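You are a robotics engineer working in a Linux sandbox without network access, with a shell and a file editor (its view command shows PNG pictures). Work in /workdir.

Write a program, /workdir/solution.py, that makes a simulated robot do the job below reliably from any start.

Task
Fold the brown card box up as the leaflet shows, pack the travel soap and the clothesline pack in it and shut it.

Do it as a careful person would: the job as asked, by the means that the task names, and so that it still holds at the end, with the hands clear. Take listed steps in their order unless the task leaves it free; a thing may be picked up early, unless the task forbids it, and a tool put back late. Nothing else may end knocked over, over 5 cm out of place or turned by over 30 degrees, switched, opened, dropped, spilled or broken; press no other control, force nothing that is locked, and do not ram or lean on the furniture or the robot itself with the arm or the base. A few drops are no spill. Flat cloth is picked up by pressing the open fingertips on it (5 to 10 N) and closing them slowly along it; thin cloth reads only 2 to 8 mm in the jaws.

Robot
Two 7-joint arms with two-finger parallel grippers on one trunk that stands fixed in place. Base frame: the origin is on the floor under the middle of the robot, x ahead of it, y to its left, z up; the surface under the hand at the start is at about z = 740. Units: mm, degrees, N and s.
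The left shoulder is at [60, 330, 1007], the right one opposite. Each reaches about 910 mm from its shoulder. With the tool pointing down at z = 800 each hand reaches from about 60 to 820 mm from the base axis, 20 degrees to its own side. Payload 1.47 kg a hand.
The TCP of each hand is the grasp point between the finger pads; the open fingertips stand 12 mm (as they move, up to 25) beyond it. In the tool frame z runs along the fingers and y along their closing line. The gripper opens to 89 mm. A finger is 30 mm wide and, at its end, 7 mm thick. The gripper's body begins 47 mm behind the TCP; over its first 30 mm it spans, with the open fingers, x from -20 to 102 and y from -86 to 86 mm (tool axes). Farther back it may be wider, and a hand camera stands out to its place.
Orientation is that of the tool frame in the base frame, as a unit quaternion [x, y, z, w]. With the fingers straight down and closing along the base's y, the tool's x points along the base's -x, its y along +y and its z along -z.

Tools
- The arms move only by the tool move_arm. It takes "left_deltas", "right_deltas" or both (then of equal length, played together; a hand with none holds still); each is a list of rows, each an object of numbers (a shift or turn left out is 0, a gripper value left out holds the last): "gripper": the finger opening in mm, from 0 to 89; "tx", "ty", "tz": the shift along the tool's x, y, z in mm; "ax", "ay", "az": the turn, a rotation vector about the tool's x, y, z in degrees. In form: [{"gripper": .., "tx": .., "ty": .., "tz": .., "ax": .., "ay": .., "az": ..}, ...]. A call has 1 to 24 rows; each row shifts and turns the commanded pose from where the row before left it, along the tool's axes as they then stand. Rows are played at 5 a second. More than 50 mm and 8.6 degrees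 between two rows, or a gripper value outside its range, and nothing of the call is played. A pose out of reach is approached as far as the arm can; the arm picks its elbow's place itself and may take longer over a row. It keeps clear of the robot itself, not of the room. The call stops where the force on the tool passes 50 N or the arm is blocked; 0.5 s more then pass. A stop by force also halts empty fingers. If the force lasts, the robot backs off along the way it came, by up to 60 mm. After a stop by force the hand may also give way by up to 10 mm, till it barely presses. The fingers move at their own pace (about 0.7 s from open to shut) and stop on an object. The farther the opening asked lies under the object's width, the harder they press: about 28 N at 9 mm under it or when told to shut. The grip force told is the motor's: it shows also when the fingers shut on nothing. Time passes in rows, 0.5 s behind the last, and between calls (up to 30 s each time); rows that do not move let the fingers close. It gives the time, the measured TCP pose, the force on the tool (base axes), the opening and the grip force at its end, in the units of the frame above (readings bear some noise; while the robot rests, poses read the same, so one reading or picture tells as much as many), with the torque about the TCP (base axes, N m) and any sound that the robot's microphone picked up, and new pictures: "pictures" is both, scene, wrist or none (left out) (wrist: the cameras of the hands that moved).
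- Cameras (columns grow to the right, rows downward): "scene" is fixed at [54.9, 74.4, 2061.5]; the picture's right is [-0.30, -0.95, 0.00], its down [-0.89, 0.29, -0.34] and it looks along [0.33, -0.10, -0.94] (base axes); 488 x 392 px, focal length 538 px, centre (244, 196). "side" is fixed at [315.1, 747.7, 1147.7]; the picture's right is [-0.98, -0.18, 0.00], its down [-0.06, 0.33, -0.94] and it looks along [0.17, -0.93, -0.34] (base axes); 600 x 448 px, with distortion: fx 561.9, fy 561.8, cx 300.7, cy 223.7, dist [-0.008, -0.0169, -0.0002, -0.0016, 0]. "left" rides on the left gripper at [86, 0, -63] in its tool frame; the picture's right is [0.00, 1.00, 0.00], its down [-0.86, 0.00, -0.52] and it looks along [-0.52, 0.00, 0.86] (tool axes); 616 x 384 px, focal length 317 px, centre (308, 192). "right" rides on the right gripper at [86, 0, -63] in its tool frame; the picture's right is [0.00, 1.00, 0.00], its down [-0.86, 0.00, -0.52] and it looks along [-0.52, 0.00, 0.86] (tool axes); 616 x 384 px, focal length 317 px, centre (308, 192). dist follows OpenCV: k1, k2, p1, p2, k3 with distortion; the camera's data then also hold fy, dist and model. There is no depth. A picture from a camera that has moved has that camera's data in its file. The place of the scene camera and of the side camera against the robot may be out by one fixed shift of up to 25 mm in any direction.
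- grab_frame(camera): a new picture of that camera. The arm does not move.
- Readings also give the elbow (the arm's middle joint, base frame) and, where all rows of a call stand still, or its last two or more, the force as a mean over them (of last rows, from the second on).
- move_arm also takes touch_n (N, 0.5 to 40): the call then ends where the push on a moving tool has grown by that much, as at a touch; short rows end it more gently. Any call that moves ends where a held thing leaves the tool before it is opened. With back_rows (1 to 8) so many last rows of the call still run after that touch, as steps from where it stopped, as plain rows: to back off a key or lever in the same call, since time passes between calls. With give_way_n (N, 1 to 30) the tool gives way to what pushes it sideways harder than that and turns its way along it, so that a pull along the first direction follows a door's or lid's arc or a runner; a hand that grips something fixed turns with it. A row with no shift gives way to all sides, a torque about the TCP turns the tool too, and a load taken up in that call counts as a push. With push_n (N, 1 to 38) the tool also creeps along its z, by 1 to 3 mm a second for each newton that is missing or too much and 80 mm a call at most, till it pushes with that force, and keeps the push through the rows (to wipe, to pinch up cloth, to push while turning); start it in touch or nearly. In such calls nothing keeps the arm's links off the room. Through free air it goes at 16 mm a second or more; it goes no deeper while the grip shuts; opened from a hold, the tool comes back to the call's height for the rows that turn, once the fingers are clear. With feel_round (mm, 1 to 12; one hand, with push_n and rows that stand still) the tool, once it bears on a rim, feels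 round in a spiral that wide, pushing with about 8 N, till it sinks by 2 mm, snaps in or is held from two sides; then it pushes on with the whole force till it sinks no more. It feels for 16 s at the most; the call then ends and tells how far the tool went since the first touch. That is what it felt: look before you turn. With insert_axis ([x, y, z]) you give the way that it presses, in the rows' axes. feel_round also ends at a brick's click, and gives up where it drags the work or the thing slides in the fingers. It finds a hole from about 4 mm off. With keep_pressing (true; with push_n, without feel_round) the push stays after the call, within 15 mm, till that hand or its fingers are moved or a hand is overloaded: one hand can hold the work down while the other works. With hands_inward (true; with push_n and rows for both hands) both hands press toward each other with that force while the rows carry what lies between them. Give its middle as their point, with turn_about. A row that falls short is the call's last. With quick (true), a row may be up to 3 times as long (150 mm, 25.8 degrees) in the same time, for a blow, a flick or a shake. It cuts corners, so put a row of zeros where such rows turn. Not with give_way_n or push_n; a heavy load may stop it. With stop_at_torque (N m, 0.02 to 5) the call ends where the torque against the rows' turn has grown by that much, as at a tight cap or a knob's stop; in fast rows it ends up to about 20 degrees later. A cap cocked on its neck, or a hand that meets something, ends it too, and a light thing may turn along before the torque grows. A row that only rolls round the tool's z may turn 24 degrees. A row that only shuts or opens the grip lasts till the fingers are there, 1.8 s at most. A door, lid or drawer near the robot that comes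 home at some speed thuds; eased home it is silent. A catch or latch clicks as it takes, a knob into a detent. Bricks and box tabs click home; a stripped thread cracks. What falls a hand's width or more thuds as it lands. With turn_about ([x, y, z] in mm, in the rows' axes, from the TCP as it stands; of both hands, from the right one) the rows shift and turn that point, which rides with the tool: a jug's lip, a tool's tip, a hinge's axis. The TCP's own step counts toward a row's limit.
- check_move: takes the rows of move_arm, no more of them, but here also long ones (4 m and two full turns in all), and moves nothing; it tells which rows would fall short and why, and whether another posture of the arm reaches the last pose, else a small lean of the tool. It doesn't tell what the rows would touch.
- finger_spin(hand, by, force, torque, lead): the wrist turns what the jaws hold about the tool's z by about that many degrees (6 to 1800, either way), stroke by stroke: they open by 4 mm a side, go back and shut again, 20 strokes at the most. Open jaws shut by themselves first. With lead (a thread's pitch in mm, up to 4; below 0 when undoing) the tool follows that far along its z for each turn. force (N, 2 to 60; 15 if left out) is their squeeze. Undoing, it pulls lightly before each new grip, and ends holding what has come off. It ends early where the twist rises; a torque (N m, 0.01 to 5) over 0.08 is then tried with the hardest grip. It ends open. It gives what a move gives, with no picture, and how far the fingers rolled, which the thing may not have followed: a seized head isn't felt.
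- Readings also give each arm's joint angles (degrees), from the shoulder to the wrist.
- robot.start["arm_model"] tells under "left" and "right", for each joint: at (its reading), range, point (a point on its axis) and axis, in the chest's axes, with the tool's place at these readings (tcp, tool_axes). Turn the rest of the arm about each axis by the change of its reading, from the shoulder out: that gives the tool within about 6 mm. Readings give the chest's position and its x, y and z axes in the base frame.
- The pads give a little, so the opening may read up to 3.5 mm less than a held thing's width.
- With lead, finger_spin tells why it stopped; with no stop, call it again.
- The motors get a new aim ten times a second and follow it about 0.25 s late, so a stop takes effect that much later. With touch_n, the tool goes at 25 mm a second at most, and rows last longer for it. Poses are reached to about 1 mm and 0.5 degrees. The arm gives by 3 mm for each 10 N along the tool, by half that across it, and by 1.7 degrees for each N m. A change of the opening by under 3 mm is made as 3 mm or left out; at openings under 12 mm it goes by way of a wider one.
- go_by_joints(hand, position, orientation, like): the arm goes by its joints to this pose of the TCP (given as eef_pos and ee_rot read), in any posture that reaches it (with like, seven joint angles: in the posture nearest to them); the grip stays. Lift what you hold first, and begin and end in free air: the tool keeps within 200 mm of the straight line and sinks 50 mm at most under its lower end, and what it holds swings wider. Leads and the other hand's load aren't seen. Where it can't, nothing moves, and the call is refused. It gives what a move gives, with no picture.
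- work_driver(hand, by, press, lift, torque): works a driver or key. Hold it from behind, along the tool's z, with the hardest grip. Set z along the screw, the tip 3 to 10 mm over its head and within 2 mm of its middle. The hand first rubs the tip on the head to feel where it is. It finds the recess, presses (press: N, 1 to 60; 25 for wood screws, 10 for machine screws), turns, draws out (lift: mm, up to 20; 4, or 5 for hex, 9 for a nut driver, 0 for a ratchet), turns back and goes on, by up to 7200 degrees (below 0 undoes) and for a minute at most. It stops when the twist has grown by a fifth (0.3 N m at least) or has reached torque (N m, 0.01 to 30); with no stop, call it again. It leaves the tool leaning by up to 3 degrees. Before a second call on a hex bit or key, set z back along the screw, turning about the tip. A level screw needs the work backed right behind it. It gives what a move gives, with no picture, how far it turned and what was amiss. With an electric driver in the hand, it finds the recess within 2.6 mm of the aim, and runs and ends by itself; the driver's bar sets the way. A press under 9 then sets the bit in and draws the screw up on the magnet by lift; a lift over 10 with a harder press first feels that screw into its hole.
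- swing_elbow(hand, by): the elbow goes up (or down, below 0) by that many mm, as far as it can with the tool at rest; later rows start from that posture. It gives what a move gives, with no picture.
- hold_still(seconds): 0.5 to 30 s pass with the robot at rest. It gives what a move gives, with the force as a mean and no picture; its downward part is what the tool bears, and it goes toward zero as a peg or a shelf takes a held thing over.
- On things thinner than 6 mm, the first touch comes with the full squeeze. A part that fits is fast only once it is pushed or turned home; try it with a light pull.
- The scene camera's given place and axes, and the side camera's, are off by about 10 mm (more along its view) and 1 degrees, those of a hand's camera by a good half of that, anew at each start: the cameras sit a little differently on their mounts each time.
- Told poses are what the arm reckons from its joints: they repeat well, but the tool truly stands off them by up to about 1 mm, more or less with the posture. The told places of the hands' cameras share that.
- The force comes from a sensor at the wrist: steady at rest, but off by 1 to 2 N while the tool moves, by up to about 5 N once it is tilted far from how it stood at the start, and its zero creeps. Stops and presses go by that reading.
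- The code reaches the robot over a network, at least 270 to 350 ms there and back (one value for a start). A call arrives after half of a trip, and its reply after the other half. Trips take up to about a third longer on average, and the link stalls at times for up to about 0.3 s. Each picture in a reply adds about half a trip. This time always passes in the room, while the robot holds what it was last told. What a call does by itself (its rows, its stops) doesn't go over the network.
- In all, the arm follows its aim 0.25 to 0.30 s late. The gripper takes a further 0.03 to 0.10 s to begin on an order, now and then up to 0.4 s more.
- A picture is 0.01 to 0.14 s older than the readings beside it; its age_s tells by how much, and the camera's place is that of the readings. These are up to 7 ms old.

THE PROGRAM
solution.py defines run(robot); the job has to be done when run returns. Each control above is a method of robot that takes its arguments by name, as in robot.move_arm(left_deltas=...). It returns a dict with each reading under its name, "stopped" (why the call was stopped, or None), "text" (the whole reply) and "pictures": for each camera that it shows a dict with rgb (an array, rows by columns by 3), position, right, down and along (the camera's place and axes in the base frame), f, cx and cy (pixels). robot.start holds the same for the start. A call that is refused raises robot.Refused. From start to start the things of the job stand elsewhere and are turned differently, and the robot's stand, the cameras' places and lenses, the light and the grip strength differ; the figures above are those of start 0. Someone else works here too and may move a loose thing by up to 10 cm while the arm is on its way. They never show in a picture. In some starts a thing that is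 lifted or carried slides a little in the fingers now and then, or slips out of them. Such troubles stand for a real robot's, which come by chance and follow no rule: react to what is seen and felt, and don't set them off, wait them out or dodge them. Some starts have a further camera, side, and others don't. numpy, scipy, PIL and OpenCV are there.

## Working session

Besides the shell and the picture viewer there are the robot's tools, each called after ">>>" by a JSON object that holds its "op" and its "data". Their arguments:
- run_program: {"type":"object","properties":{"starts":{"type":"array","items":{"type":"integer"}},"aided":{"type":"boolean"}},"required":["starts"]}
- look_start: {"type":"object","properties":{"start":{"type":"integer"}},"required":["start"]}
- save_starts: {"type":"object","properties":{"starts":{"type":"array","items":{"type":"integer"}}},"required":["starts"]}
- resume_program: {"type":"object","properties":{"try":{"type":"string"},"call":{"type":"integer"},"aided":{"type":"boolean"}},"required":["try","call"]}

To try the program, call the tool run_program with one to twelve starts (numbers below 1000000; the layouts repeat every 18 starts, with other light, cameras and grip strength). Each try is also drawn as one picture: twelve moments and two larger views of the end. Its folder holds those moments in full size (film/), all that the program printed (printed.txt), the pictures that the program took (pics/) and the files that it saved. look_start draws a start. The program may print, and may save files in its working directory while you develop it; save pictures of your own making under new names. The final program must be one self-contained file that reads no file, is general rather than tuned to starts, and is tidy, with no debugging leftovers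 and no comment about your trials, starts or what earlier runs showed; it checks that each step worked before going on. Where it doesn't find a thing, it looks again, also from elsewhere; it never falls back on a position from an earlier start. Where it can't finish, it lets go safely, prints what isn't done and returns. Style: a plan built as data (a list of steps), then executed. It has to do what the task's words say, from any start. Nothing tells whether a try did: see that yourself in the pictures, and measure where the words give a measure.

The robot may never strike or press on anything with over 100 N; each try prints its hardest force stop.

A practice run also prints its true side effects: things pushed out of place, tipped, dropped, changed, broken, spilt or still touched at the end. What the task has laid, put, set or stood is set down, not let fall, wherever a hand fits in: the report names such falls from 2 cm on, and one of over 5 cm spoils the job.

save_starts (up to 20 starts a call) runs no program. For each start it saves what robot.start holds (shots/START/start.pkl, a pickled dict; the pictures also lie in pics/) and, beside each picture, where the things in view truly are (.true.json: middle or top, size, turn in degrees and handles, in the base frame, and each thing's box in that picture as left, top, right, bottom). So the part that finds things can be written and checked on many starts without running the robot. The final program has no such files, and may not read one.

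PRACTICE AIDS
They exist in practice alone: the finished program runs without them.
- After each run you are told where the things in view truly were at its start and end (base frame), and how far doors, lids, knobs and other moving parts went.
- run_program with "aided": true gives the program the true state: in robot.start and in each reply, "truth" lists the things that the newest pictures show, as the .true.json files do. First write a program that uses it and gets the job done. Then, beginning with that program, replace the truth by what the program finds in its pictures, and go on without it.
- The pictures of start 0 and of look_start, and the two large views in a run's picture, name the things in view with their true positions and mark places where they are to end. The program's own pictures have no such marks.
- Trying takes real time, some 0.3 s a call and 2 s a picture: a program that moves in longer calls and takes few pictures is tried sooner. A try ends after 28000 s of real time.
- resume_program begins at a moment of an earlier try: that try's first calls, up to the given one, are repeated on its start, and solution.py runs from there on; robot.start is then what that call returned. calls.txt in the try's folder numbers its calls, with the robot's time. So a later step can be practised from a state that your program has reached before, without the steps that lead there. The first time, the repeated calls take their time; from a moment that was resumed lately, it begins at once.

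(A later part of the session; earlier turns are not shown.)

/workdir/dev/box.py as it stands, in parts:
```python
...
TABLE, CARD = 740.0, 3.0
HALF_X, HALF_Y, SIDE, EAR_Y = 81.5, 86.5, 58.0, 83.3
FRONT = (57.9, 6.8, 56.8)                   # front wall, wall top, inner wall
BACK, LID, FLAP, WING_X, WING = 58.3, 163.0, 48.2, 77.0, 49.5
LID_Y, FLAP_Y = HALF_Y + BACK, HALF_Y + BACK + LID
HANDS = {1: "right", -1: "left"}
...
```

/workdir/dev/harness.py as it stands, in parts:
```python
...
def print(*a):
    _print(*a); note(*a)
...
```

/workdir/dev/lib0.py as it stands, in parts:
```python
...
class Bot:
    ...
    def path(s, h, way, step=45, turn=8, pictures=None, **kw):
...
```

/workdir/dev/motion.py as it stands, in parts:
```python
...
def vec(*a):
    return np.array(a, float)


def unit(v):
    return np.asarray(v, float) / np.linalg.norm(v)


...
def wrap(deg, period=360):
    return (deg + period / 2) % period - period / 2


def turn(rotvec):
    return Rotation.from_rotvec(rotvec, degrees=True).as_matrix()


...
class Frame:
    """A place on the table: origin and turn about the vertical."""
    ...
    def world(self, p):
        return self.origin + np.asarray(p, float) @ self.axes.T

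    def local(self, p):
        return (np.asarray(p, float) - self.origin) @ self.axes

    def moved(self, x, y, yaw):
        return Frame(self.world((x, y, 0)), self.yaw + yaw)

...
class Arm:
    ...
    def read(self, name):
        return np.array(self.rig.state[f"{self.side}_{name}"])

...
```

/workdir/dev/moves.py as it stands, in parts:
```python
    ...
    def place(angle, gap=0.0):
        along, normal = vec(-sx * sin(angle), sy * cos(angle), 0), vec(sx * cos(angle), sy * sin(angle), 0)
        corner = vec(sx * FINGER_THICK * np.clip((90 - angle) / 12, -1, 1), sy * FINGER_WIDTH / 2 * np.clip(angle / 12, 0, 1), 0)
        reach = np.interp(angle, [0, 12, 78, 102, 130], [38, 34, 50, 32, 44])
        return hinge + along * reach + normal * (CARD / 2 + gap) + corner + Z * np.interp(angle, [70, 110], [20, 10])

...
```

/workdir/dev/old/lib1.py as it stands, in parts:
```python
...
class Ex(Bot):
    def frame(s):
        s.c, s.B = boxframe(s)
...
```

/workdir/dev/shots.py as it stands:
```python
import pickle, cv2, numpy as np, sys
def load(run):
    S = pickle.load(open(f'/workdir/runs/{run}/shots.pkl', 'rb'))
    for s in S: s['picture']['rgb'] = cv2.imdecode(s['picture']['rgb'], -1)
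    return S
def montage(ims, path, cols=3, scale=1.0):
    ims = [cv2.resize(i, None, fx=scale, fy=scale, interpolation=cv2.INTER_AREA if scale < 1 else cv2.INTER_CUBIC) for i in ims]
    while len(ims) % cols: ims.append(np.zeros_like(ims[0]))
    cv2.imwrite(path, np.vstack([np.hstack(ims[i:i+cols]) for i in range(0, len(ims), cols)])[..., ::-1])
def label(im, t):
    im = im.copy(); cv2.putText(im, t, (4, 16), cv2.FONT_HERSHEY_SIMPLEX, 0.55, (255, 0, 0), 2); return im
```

View /workdir/view/m0.png

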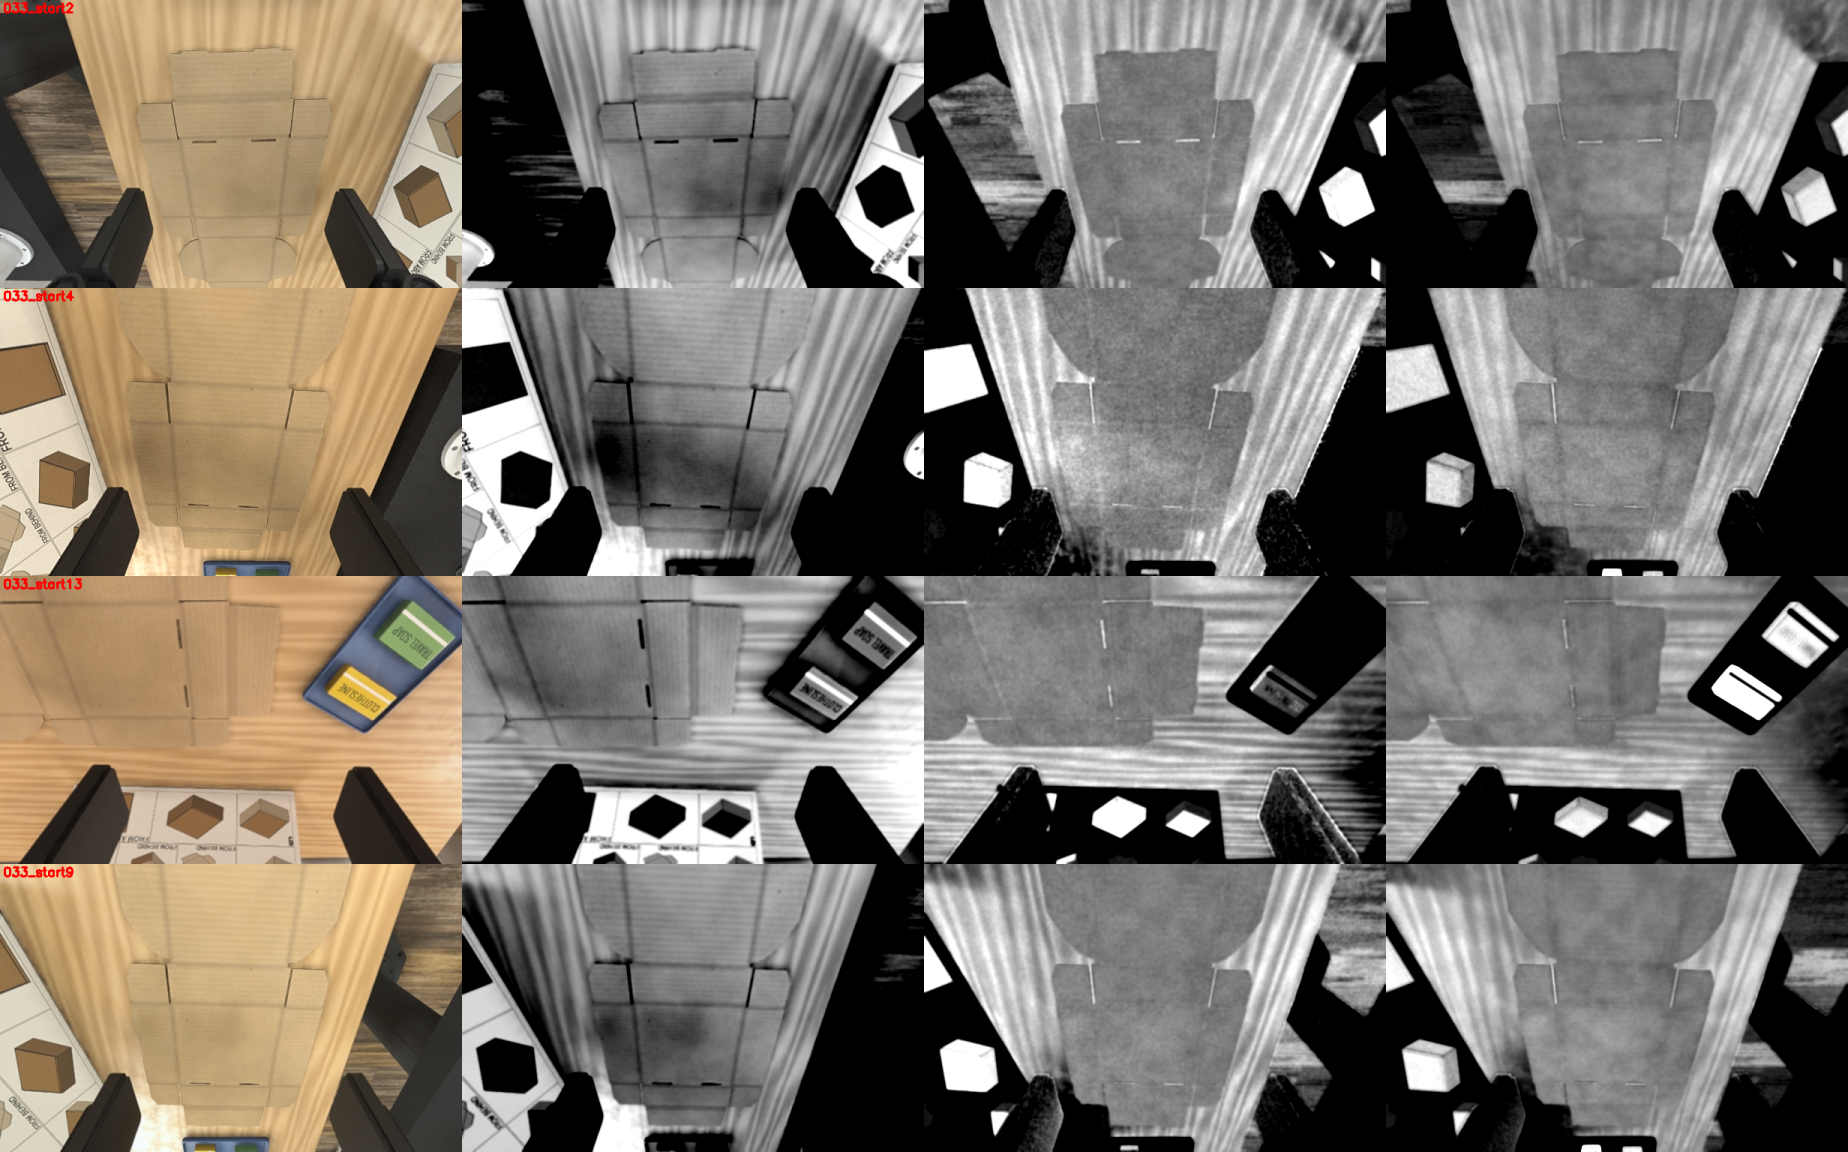

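```bash
cd /workdir && python3 - <<'EOF'
import sys,pickle,glob; sys.path.insert(0,'/workdir/dev')
from shots import *
def rect(p, z=740, xs=(150,850), ys=(-850,450), res=3):
    gx,gy=np.meshgrid(np.arange(xs[1],xs[0],-res),np.arange(ys[1],ys[0],-res),indexing='ij')
    P=np.dstack([gx,gy,np.full(gx.shape,z)])-p['position']; d=P@p['along']
    u=p['cx']+p['f']*(P@p['right'])/d; v=p['cy']+p['f']*(P@p['down'])/d; u[d<0]=-9
    return cv2.remap(p['rgb'],u.astype('f4'),v.astype('f4'),cv2.INTER_LINEAR)
ims=[]
for run in ('033_start15','033_start13','033_start2'):
    S=load(run)
    ims+=[label(rect(s['picture']),run) for s in S[:4]]
ims2=[]
for k in (0,12,14,16):
    st=pickle.load(open(f'shots/{k}/start.pkl','rb')); ims2.append(label(rect(st['pictures']['scene']),f'scene {k}'))
montage(ims+ims2,'view/m0.png',4,1.0)
for k in range(18):
    st=pickle.load(open(f'shots/{k}/start.pkl','rb')); o=[]
    for c in ('left','right'):
        f=np.log(cv2.blur(st['pictures'][c]['rgb'].astype('f4'),(5,5))+4); a=f[...,0]-f[...,1]; b=f[...,1]-f[...,2]; L=f.mean(2)
        m=(a>.08)&(b>.2)&(L>4.4)
        g=(slice(300,380),slice(100,150))
        o.append(f"{np.median(a[m]):.2f} {np.median(b[m]):.2f} L{np.exp(np.median(L[m])):.0f} fing {np.median(a[g]):.2f} {np.median(b[g]):.2f} {np.exp(np.median(L[g])):.0f}")
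    print(k,*o,sep=' | ')
EOF
```

```text
0 | 0.18 0.29 L155 fing 0.09 0.11 43 | 0.23 0.33 L165 fing 0.14 0.14 50
1 | 0.22 0.36 L138 fing 0.12 0.16 34 | 0.20 0.31 L142 fing 0.10 0.11 36
2 | 0.15 0.28 L171 fing 0.03 0.06 36 | 0.19 0.30 L160 fing 0.18 0.27 51
3 | 0.17 0.27 L170 fing 0.05 0.06 46 | 0.18 0.29 L173 fing 0.08 0.08 51
4 | 0.15 0.31 L152 fing 0.04 0.10 53 | 0.20 0.34 L161 fing 0.08 0.13 42
5 | 0.21 0.36 L144 fing 0.11 0.15 37 | 0.17 0.34 L153 fing 0.07 0.13 38
6 | 0.14 0.27 L161 fing 0.03 0.07 50 | 0.17 0.29 L169 fing 0.07 0.10 44
7 | 0.19 0.34 L140 fing 0.09 0.15 37 | 0.19 0.34 L139 fing 0.09 0.13 33
8 | 0.11 0.30 L161 fing -0.02 0.08 36 | 0.21 0.37 L157 fing 0.10 0.17 37
9 | 0.17 0.32 L169 fing 0.06 0.13 37 | 0.16 0.31 L169 fing 0.05 0.11 37
10 | 0.15 0.26 L157 fing 0.04 0.05 42 | 0.17 0.30 L165 fing 0.04 0.08 48
11 | 0.24 0.32 L157 fing 0.13 0.09 40 | 0.20 0.31 L159 fing 0.09 0.10 56
12 | 0.16 0.30 L131 fing 0.04 0.08 29 | 0.18 0.32 L137 fing 0.07 0.12 38
13 | 0.23 0.32 L155 fing 0.12 0.12 55 | 0.20 0.31 L175 fing 0.09 0.11 61
14 | 0.25 0.37 L136 fing 0.15 0.17 32 | 0.21 0.36 L143 fing 0.12 0.19 35
15 | nan nan Lnan fing -0.14 -0.02 57 | 0.17 0.33 L137 fing 0.03 0.09 54
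16 | 0.17 0.24 L166 fing 0.08 0.06 43 | 0.14 0.23 L150 fing 0.04 0.04 41
17 | 0.25 0.35 L149 fing 0.13 0.12 62 | 0.18 0.32 L151 fing 0.07 0.09 54
numpy/_core/fromnumeric.py:3860: RuntimeWarning: Mean of empty slice.
  return _methods._mean(a, axis=axis, dtype=dtype,
numpy/_core/_methods.py:144: RuntimeWarning: invalid value encountered in divide
  ret = ret.dtype.type(ret / rcount)
```

View /workdir/view/m0.png

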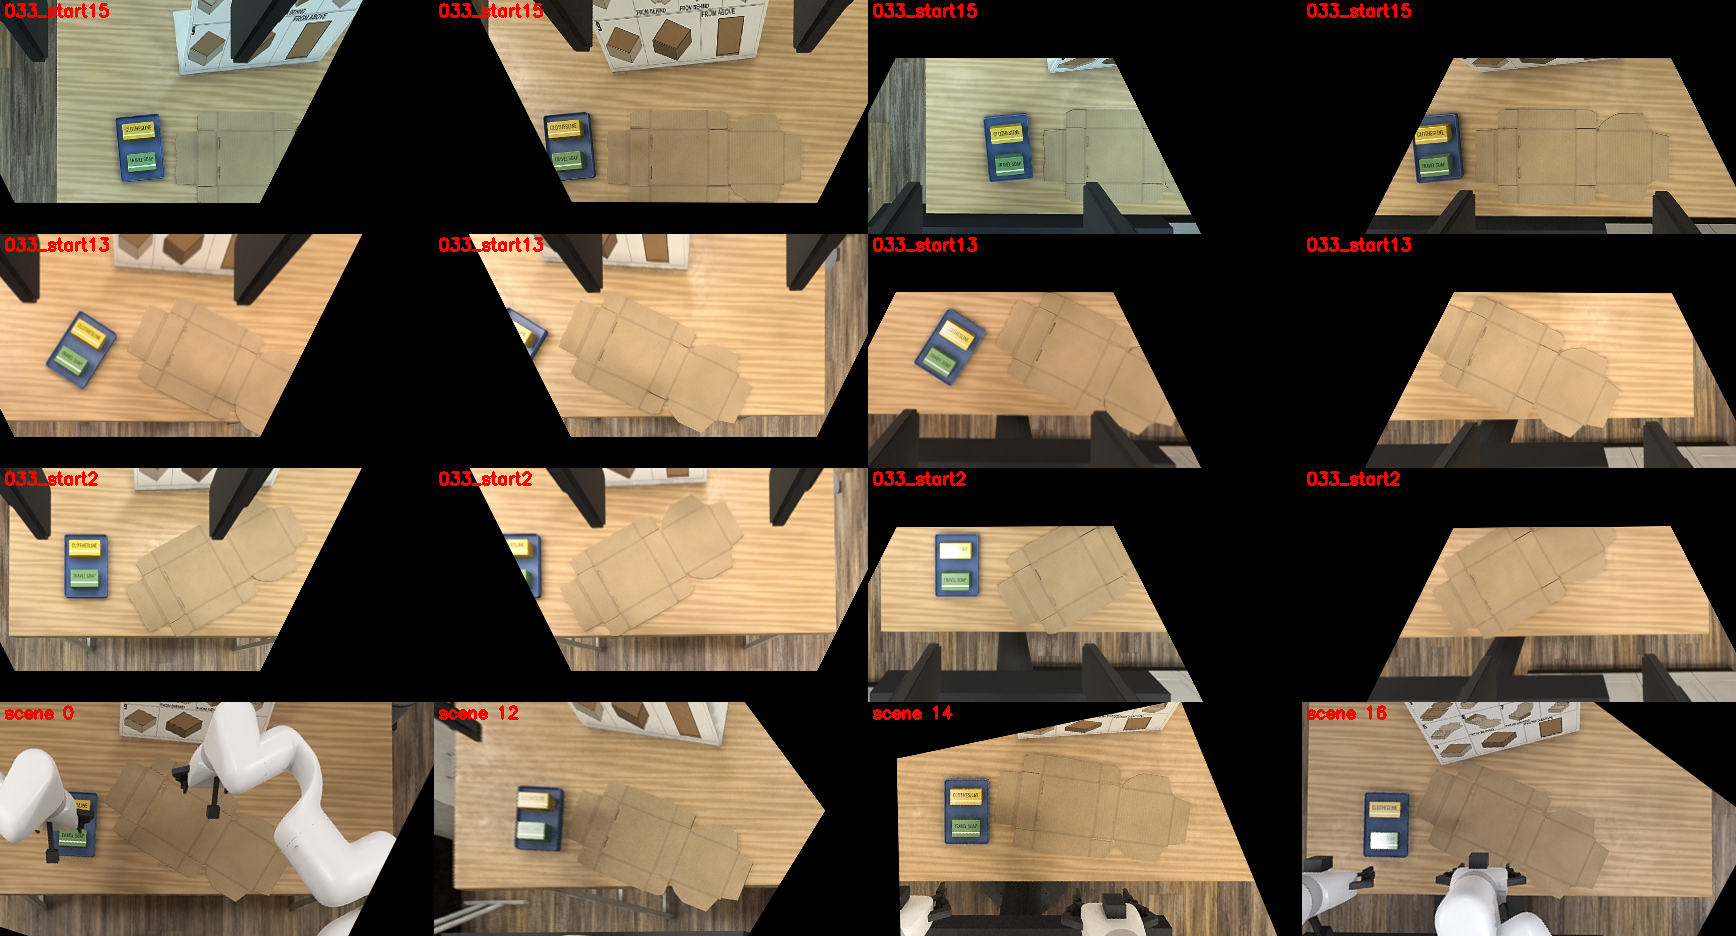

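```bash
cd /workdir && cat > dev/model.py <<'EOF'


Panel = namedtuple("Panel", "parent out outline")


def build_panels():
    """The flat card's panels. An outline begins and ends on the crease that joins the panel to its parent."""
    def mirrored(*points):
        return np.array([*points, *((-x, y) for x, y in points[::-1])])

    top, inner, end = -HALF_Y - np.cumsum(FRONT)
    panels = {"floor": Panel(None, Y, mirrored((HALF_X, -HALF_Y), (HALF_X, HALF_Y))),
              "front wall": Panel("floor", -Y, mirrored((HALF_X, -HALF_Y), (HALF_X, top))),
              "wall top": Panel("front wall", -Y, mirrored((HALF_X, top), (HALF_X, inner))),
              "inner wall": Panel("wall top", -Y, mirrored((79, inner), (76, end), (62, end - 3), (27, end - 3), (24, end))),
              "back wall": Panel("floor", Y, mirrored((HALF_X, HALF_Y), (HALF_X, LID_Y))),
              "lid": Panel("back wall", Y, mirrored((WING_X, LID_Y), (WING_X, FLAP_Y))),
              "flap": Panel("lid", Y, mirrored((72, FLAP_Y), (61, FLAP_Y + FLAP)))}
    for sx, hand in HANDS.items():
        rim, wing = HALF_X + SIDE, WING_X + WING
        panels[f"{hand} side"] = Panel("floor", X * sx, vec((HALF_X, -EAR_Y), (rim, -EAR_Y), (rim, EAR_Y), (HALF_X, EAR_Y)) * (sx, 1))
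        panels[f"{hand} wing"] = Panel("lid", X * sx, vec(
            (WING_X, 150), (98, 159), (117, 179), (wing, 203), (wing, 281), (WING_X, 299)) * (sx, 1))
        for sy, word in ((1, "back"), (-1, "front")):
            panels[f"{hand} {word} ear"] = Panel(f"{hand} side", Y * sy, vec(
                (84.5, EAR_Y), (84.5, 142.3), (131, 142.3), (rim, 128), (rim, EAR_Y)) * (sx, sy))
    return panels


PANELS = build_panels()


def placed(angles):
    """For each panel the turn and the shift that take it from the flat card to its place in the box frame."""
    places = {None: (np.eye(3), np.zeros(3))}
    for name, (parent, out, outline) in PANELS.items():
        (R, t), hinge, bend = places[parent], vec(*outline[0], CARD / 2), turn(np.cross(out, Z) * angles[name])
        places[name] = R @ bend, t + R @ (hinge - bend @ hinge)
    return [np.array(part) for part in zip(*(places[name] for name in PANELS))]


class Blank:
    """The card's cut edges and creases in short pieces, and how they look to a camera."""

    BAND, RIM, EDGE, FOLD = range(4)        # dark line, corrugated cut, outline on the table, outer corner
    PIECE, CORNER = 28.0, vec(-200, -260)

    def __init__(self):
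        self.chart = np.full((660, 400), -1, np.int16)
        for i, panel in enumerate(PANELS.values()):
            cv2.fillPoly(self.chart, [np.round(panel.outline - self.CORNER).astype(np.int32)], i)
        pieces = []
        for i, (parent, _, outline) in enumerate(PANELS.values()):
            for k, (a, b) in enumerate(zip(outline, np.roll(outline, -1, 0))):
                out, crease = unit((b[1] - a[1], a[0] - b[0])), bool(parent) and k == len(outline) - 1
                out *= np.sign(out @ (a - outline.mean(0)))
                stops = np.linspace(a, b, int(round(np.linalg.norm(b - a) / self.PIECE)) + 1)
                pieces += [(i, (p, q), out, crease) for p, q in zip(stops, stops[1:])
                           if crease or self.panel_at((p + q) / 2 + out * 1.5) < 0]
        self.panel, ends, out, self.crease = map(np.array, zip(*pieces))
        self.ends, self.out = np.insert(ends, 2, CARD / 2, axis=2), np.insert(out, 2, 0, axis=1)

    def panel_at(self, points):
        cell = np.clip(np.round(points[..., :2] - self.CORNER), 0, (399, 659)).astype(int)
        return self.chart[cell[..., 1], cell[..., 0]]

    def lead(self, places, eye, points):
        """How far before each point the line of sight meets another panel; below 0 behind it, nan if it meets none."""
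        R, t = places
        start, end = np.einsum("pji,pj->pi", R, eye - t)[:, None], (points - t[:, None]) @ R
        part = (CARD / 2 - start[..., 2]) / (end[..., 2] - start[..., 2] + 1e-9)
        index = np.arange(len(R))[:, None]
        met = (self.panel_at(start + (end - start) * part[..., None]) == index) & (part > 0) & (self.panel != index)
        return (1 - np.fmin.reduce(np.where(met, part, np.nan))) * np.linalg.norm(points - eye, axis=1)

    def marks(self, angles, eye):
        """What shows from a place in the box frame: kinds, panels, and both ends and an outer point on the flat card."""
        places = placed(angles)
        R, t = (part[self.panel] for part in places)
        bend = np.array([angles[name] for name in PANELS])[self.panel]
        middle, out = np.einsum("nij,nj->ni", R, self.ends.mean(1)) + t, np.einsum("nij,nj->ni", R, self.out)
        sight = (eye - middle) / np.linalg.norm(eye - middle, axis=1, keepdims=True)
        face, cut = np.sum(R[..., 2] * sight, 1), np.sum(out * sight, 1)
        beyond, low = self.lead(places, eye, middle + out * 7), middle[:, 2] < 8
        slit = ~self.crease & low & (np.abs(beyond) < 5)
        rim = ~self.crease & (middle[:, 2] > 20) & (cut > 0.45)
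        kind = np.select([self.crease & (np.abs(bend) < 35) & (face > 0.3), self.crease & (bend > 45) & (cut - face > -0.3),
                          slit, rim, ~self.crease & np.isnan(beyond) & (np.abs(face) > 0.3)],
                         [self.BAND, self.FOLD, self.BAND, self.RIM, self.EDGE], -1)
        lift = np.select([kind == self.FOLD, kind == self.RIM], [-1, 0], np.sign(face))
        shift = (Z * lift[:, None] + self.out * (slit | (kind == self.FOLD))[:, None]) * CARD / 2
        points = np.concatenate([self.ends, (self.ends.mean(1) + self.out)[:, None]], 1) + shift[:, None]
        shown = (kind >= 0) & ~(self.lead(places, eye, middle + np.einsum("nij,nj->ni", R, shift)) > 4)
        return kind[shown], self.panel[shown], points[shown]


BLANK = Blank()
EOF
cat > dev/vision.py <<'EOF'


# ---------------------------------------------------------------- seeing

Goods = namedtuple("Goods", "size hue spot")


def blur(image, sigma):
    return cv2.GaussianBlur(image.astype(np.float32), (0, 0), sigma)


def pick(image, pixels):
    """The image's values at an array of places."""
    grid = pixels.reshape(-1, pixels.shape[-2], 2).astype(np.float32)
    return cv2.remap(image, grid, None, cv2.INTER_LINEAR).reshape(pixels.shape[:-1] + image.shape[2:])


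class View:
    """A picture of a hand's camera. Colours are logarithms, measured from the table's."""

    def __init__(self, picture, table_colour, mount):
        self.picture, self.mount = picture, mount
        self.colour = np.log(picture["rgb"] + 4.0) - table_colour
        red, green, blue = np.moveaxis(blur(self.colour, 1.5), 2, 0)
        self.light, self.tint = blur(self.colour.mean(2), 0.6), blur(self.colour[..., 0] - self.colour[..., 2], 1)
        brown = (red - blue > -0.22) & (red - green > -0.13) & (green - blue < 0.4)
        self.brown = cv2.morphologyEx(brown.astype(np.float32), cv2.MORPH_CLOSE, np.ones((5, 5)))
        self.channels = np.dstack([self.light, self.tint, cv2.erode(self.brown, np.ones((7, 7)), borderValue=0)])

    def camera(self, mount=None):
        """The camera's place and axes, with the error of its mount taken out."""
        mount = self.mount if mount is None else mount
        axes = np.column_stack([self.picture[key] for key in ("right", "down", "along")])
        return self.picture["position"] + axes @ mount[:3], axes @ turn(mount[3:])

    def project(self, points, mount=None):
        eye, axes = self.camera(mount)
        p = (points - eye) @ axes
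        return p[..., :2] / np.maximum(p[..., 2:], 1) * self.picture["f"] + (self.picture["cx"] - 0.5, self.picture["cy"] - 0.5)


class Sighting:
    """The marks of the box that a view should show, and how well it shows each of them a little to either side."""

    CHANCE = 0.4

    def __init__(self, view, box, angles, reach):
        self.view, self.box, self.angles, self.reach = view, box, angles, reach
        kind, self.panel, self.points = BLANK.marks(angles, box.local(view.camera()[0]))
        a, b, outer = np.moveaxis(self.pixels(box, angles), 1, 0)
        self.middle, length = (a + b) / 2, np.linalg.norm(b - a, axis=1, keepdims=True) + 1e-6
        self.across = (b - a)[:, ::-1] * (1, -1) / length
        self.across *= np.sign(np.sum(self.across * (outer - self.middle), 1, keepdims=True))
        along = a[:, None] + (b - a)[:, None] * np.linspace(0.05, 0.95, 14)[:, None]
        grid = along[:, :, None] + self.across[:, None, None] * np.arange(-reach - 7, reach + 8)[:, None]
        light, tint, brown = np.moveaxis(pick(view.channels, grid), 3, 0)

        def smooth(rows, sigma, order=0):
            return ndimage.gaussian_filter1d(rows, sigma, order=order, mode="nearest")

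        def peak(rows, width):
            return rows - np.maximum(np.roll(rows, width, 1), np.roll(rows, -width, 1))

        level = light.mean(1)
        strength = np.choose(kind[:, None], [
            smooth(level, 2.2, 2) / 0.004, peak(smooth(np.abs(light[:, 2:] - light[:, :-2]).mean(1), 1), 5) / 0.08,
            smooth(tint.mean(1) + 0.5 * level, 1.8, 1) / 0.02, np.abs(smooth(level, 1.2, 1)) / 0.04])[:, 7:-7]
        self.kind, self.valid = kind, (brown.min(1) > 0.5)[:, 7:-7] & (length > 7)
        self.merit = np.where(self.valid, np.maximum(strength, 0) / np.hypot(strength, 1) - self.CHANCE, 0)

    def pixels(self, box, angles, mount=None):
        R, t = (part[self.panel] for part in placed(angles))
        return self.view.project(box.world(self.points @ R.transpose(0, 2, 1) + t[:, None]), mount)

    def offsets(self, box, angles, mount=None):
        """How far each mark would lie to the side if the box, its creases or the camera stood otherwise."""
        return np.sum((self.pixels(box, angles, mount)[:, :2].mean(1) - self.middle) * self.across, 1)

    def score(self):
        return self.merit.max(1).sum()

    def quality(self):
        """The mean merit of the marks in view."""
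        return self.score() / max(self.valid[:, self.reach].sum(), 15) + self.CHANCE

    def best_place(self):
        """The nearby place of the box at which its marks show best, and their score there."""
        steps = np.mgrid[-14:14.1:1.4, -14:14.1:1.4, -4:4.1:0.5].reshape(3, -1).T
        slopes = np.array([self.offsets(self.box.moved(*step), self.angles) for step in np.eye(3)])
        columns = np.clip(np.round(steps @ slopes) + self.reach, 0, 2 * self.reach).astype(int)
        merit = ndimage.maximum_filter1d(self.merit, 3)
        scores = merit[np.arange(len(merit)), columns].sum(1)
        return self.box.moved(*steps[scores.argmax()]), scores.max()

    def found(self):
        """Where each mark truly lies to the side, and how much that counts."""
        rows, best = np.arange(len(self.merit)), self.merit.argmax(1)
        inner = np.clip(best, 1, 2 * self.reach - 1)
        before, top, after = (self.merit[rows, inner + k] for k in (-1, 0, 1))
        whole = (best == inner) & self.valid[rows, inner - 1] & self.valid[rows, inner + 1]
        return inner - self.reach + (after - before) / np.maximum(4 * top - 2 * (before + after), 1e-6), np.maximum(top, 0) * whole


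def adjust(sightings, state, spread):
    """The changes that bring the marks onto what the views show; state(change, sighting) gives box, angles and mount."""
    targets = [sighting.found() for sighting in sightings]

    def misses(change):
        miss = np.concatenate([(s.offsets(*state(change, s)) - offset) * (weight > 0) for s, (offset, weight) in zip(sightings, targets)])
        weights = np.concatenate([weight for _, weight in targets])
        return np.r_[np.sign(miss) * np.sqrt(4 * weights * np.log1p(miss ** 2)), change / spread]

    return least_squares(misses, np.zeros(len(spread)), x_scale=spread, diff_step=None, max_nfev=40).x


def fit_box(view, box, angles, names):
    """The box's place and the angles of the named creases as a view shows them, or None."""
    def state(change, _):
        return box.moved(*change[:3]), {**angles, **{name: angles[name] + by for name, by in zip(names, change[3:])}}

    before = box, angles
    for reach, turns in ((0, (0,)), (104, (-8, 0, 8))):
        box, angles = before
        shifts = np.arange(-reach, reach + 1, 26)
        box, _ = max((Sighting(view, box.moved(x, y, yaw), angles, 36).best_place() for x in shifts for y in shifts for yaw in turns),
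                     key=lambda place: place[1])
        for name in names:
            trials = np.arange(-20, 125, 1 if name in ("back wall", "lid") else 3)
            angles = max(({**angles, name: angle} for angle in trials), key=lambda a: Sighting(view, box, a, 2).score())
        box, _ = Sighting(view, box, angles, 36).best_place()
        for slack in (4, 3):
            box, angles = state(adjust([Sighting(view, box, angles, slack)], state, vec(8, 8, 3, *[8] * len(names))), None)
        if Sighting(view, box, angles, 2).quality() > 0.55:
            return box, angles
    return None
EOF
cat > dev/vt.py <<'EOF'
import sys, time; sys.path.insert(0,'/workdir/dev')
from shots import *
exec(''.join(open(f'/workdir/dev/{n}.py').read() for n in ('motion','box','model','vision')))
np.set_printoptions(precision=1, suppress=True, linewidth=200)
SHORT = {'right side': 'R', 'left side': 'L', 'right back ear': 'rb', 'left back ear': 'lb', 'right front ear': 'rf', 'left front ear': 'lf',
         'front wall': 'F', 'wall top': 'T', 'inner wall': 'I', 'back wall': 'B', 'lid': 'D', 'right wing': 'rw', 'left wing': 'lw', 'flap': 'fl'}
FLAT0 = dict.fromkeys(PANELS, 0.0)
def tbox(s):
    b = s['truth']['brown card box']; return Frame((*b['centre'][:2], 740), b['yaw'])
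def tang(s):
    return {n: (s['truth'][SHORT[n]]['now'] if SHORT.get(n) in s['truth'] else 0.0) for n in PANELS}
def views_of(S):
    col, mounts, out = {}, {'left': np.zeros(6), 'right': np.zeros(6)}, []
    for s in S:
        p = s['picture']
        col.setdefault(s['side'], np.median(np.log(p['rgb'][:200].reshape(-1, 3) + 4.0), axis=0))
        out.append(View(p, col[s['side']], mounts[s['side']]))
    return out, mounts
def overlay(view, box, angles, k=2, text=''):
    s = Sighting(view, box, angles, 2); im = cv2.resize(view.picture['rgb'], None, fx=k, fy=k, interpolation=cv2.INTER_CUBIC)
    px = (s.pixels(box, angles) + .5) * k - .5
    for p, kind, m, v in zip(px, s.kind, s.merit.max(1), s.valid[:, 2]):
        c = [(0, 0, 255), (255, 0, 255), (0, 200, 0), (0, 255, 255)][kind] if v else (128, 128, 128)
        a, b = p[0] + (p[1] - p[0]) * .25, p[0] + (p[1] - p[0]) * .75
        cv2.line(im, tuple(np.round(a * 16).astype(int)), tuple(np.round(b * 16).astype(int)), c, 1, cv2.LINE_AA, 4)
        if v and m < 0: cv2.circle(im, tuple(np.round((a + b) / 2).astype(int)), 4, (255, 0, 0), 1)
    return label(im, f'{text} q={s.quality():.2f}')
RUNS = ['032_start5'] + [f'033_start{k}' for k in (2, 4, 9, 11, 13, 15)]
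EOF
python3 - <<'EOF'
exec(open('/workdir/dev/vt.py').read())
S=load('033_start2'); V,M=views_of(S); ims=[]
idx=[i for i,s in enumerate(S) if 'slide' in s['step']][-6:]
for i in idx:
    t=time.time(); b,sc=Sighting(V[i],tbox(S[i]),FLAT0,36).best_place(); print(tbox(S[i]).local(b.origin), wrap(b.yaw-tbox(S[i]).yaw), sc, time.time()-t)
    ims.append(overlay(V[i],b,FLAT0,1.5,str(i)))
montage(ims[:4],'view/m0.png',2)
EOF
```

```text
[-5.6 -7.   0. ] -0.5 18.874224 0.033850669860839844
[ 8.4 -1.4  0. ] 0.5 29.86729 0.0355534553527832
[ 2.8 -9.8  0. ] 0.0 16.273613 0.02413201332092285
[-0.  -4.2  0. ] 0.5 25.543629 0.02433633804321289
[-2.8  2.8  0. ] 0.0 21.99097 0.025887012481689453
[8.4 7.  0. ] 0.5 26.60836 0.02416229248046875
```

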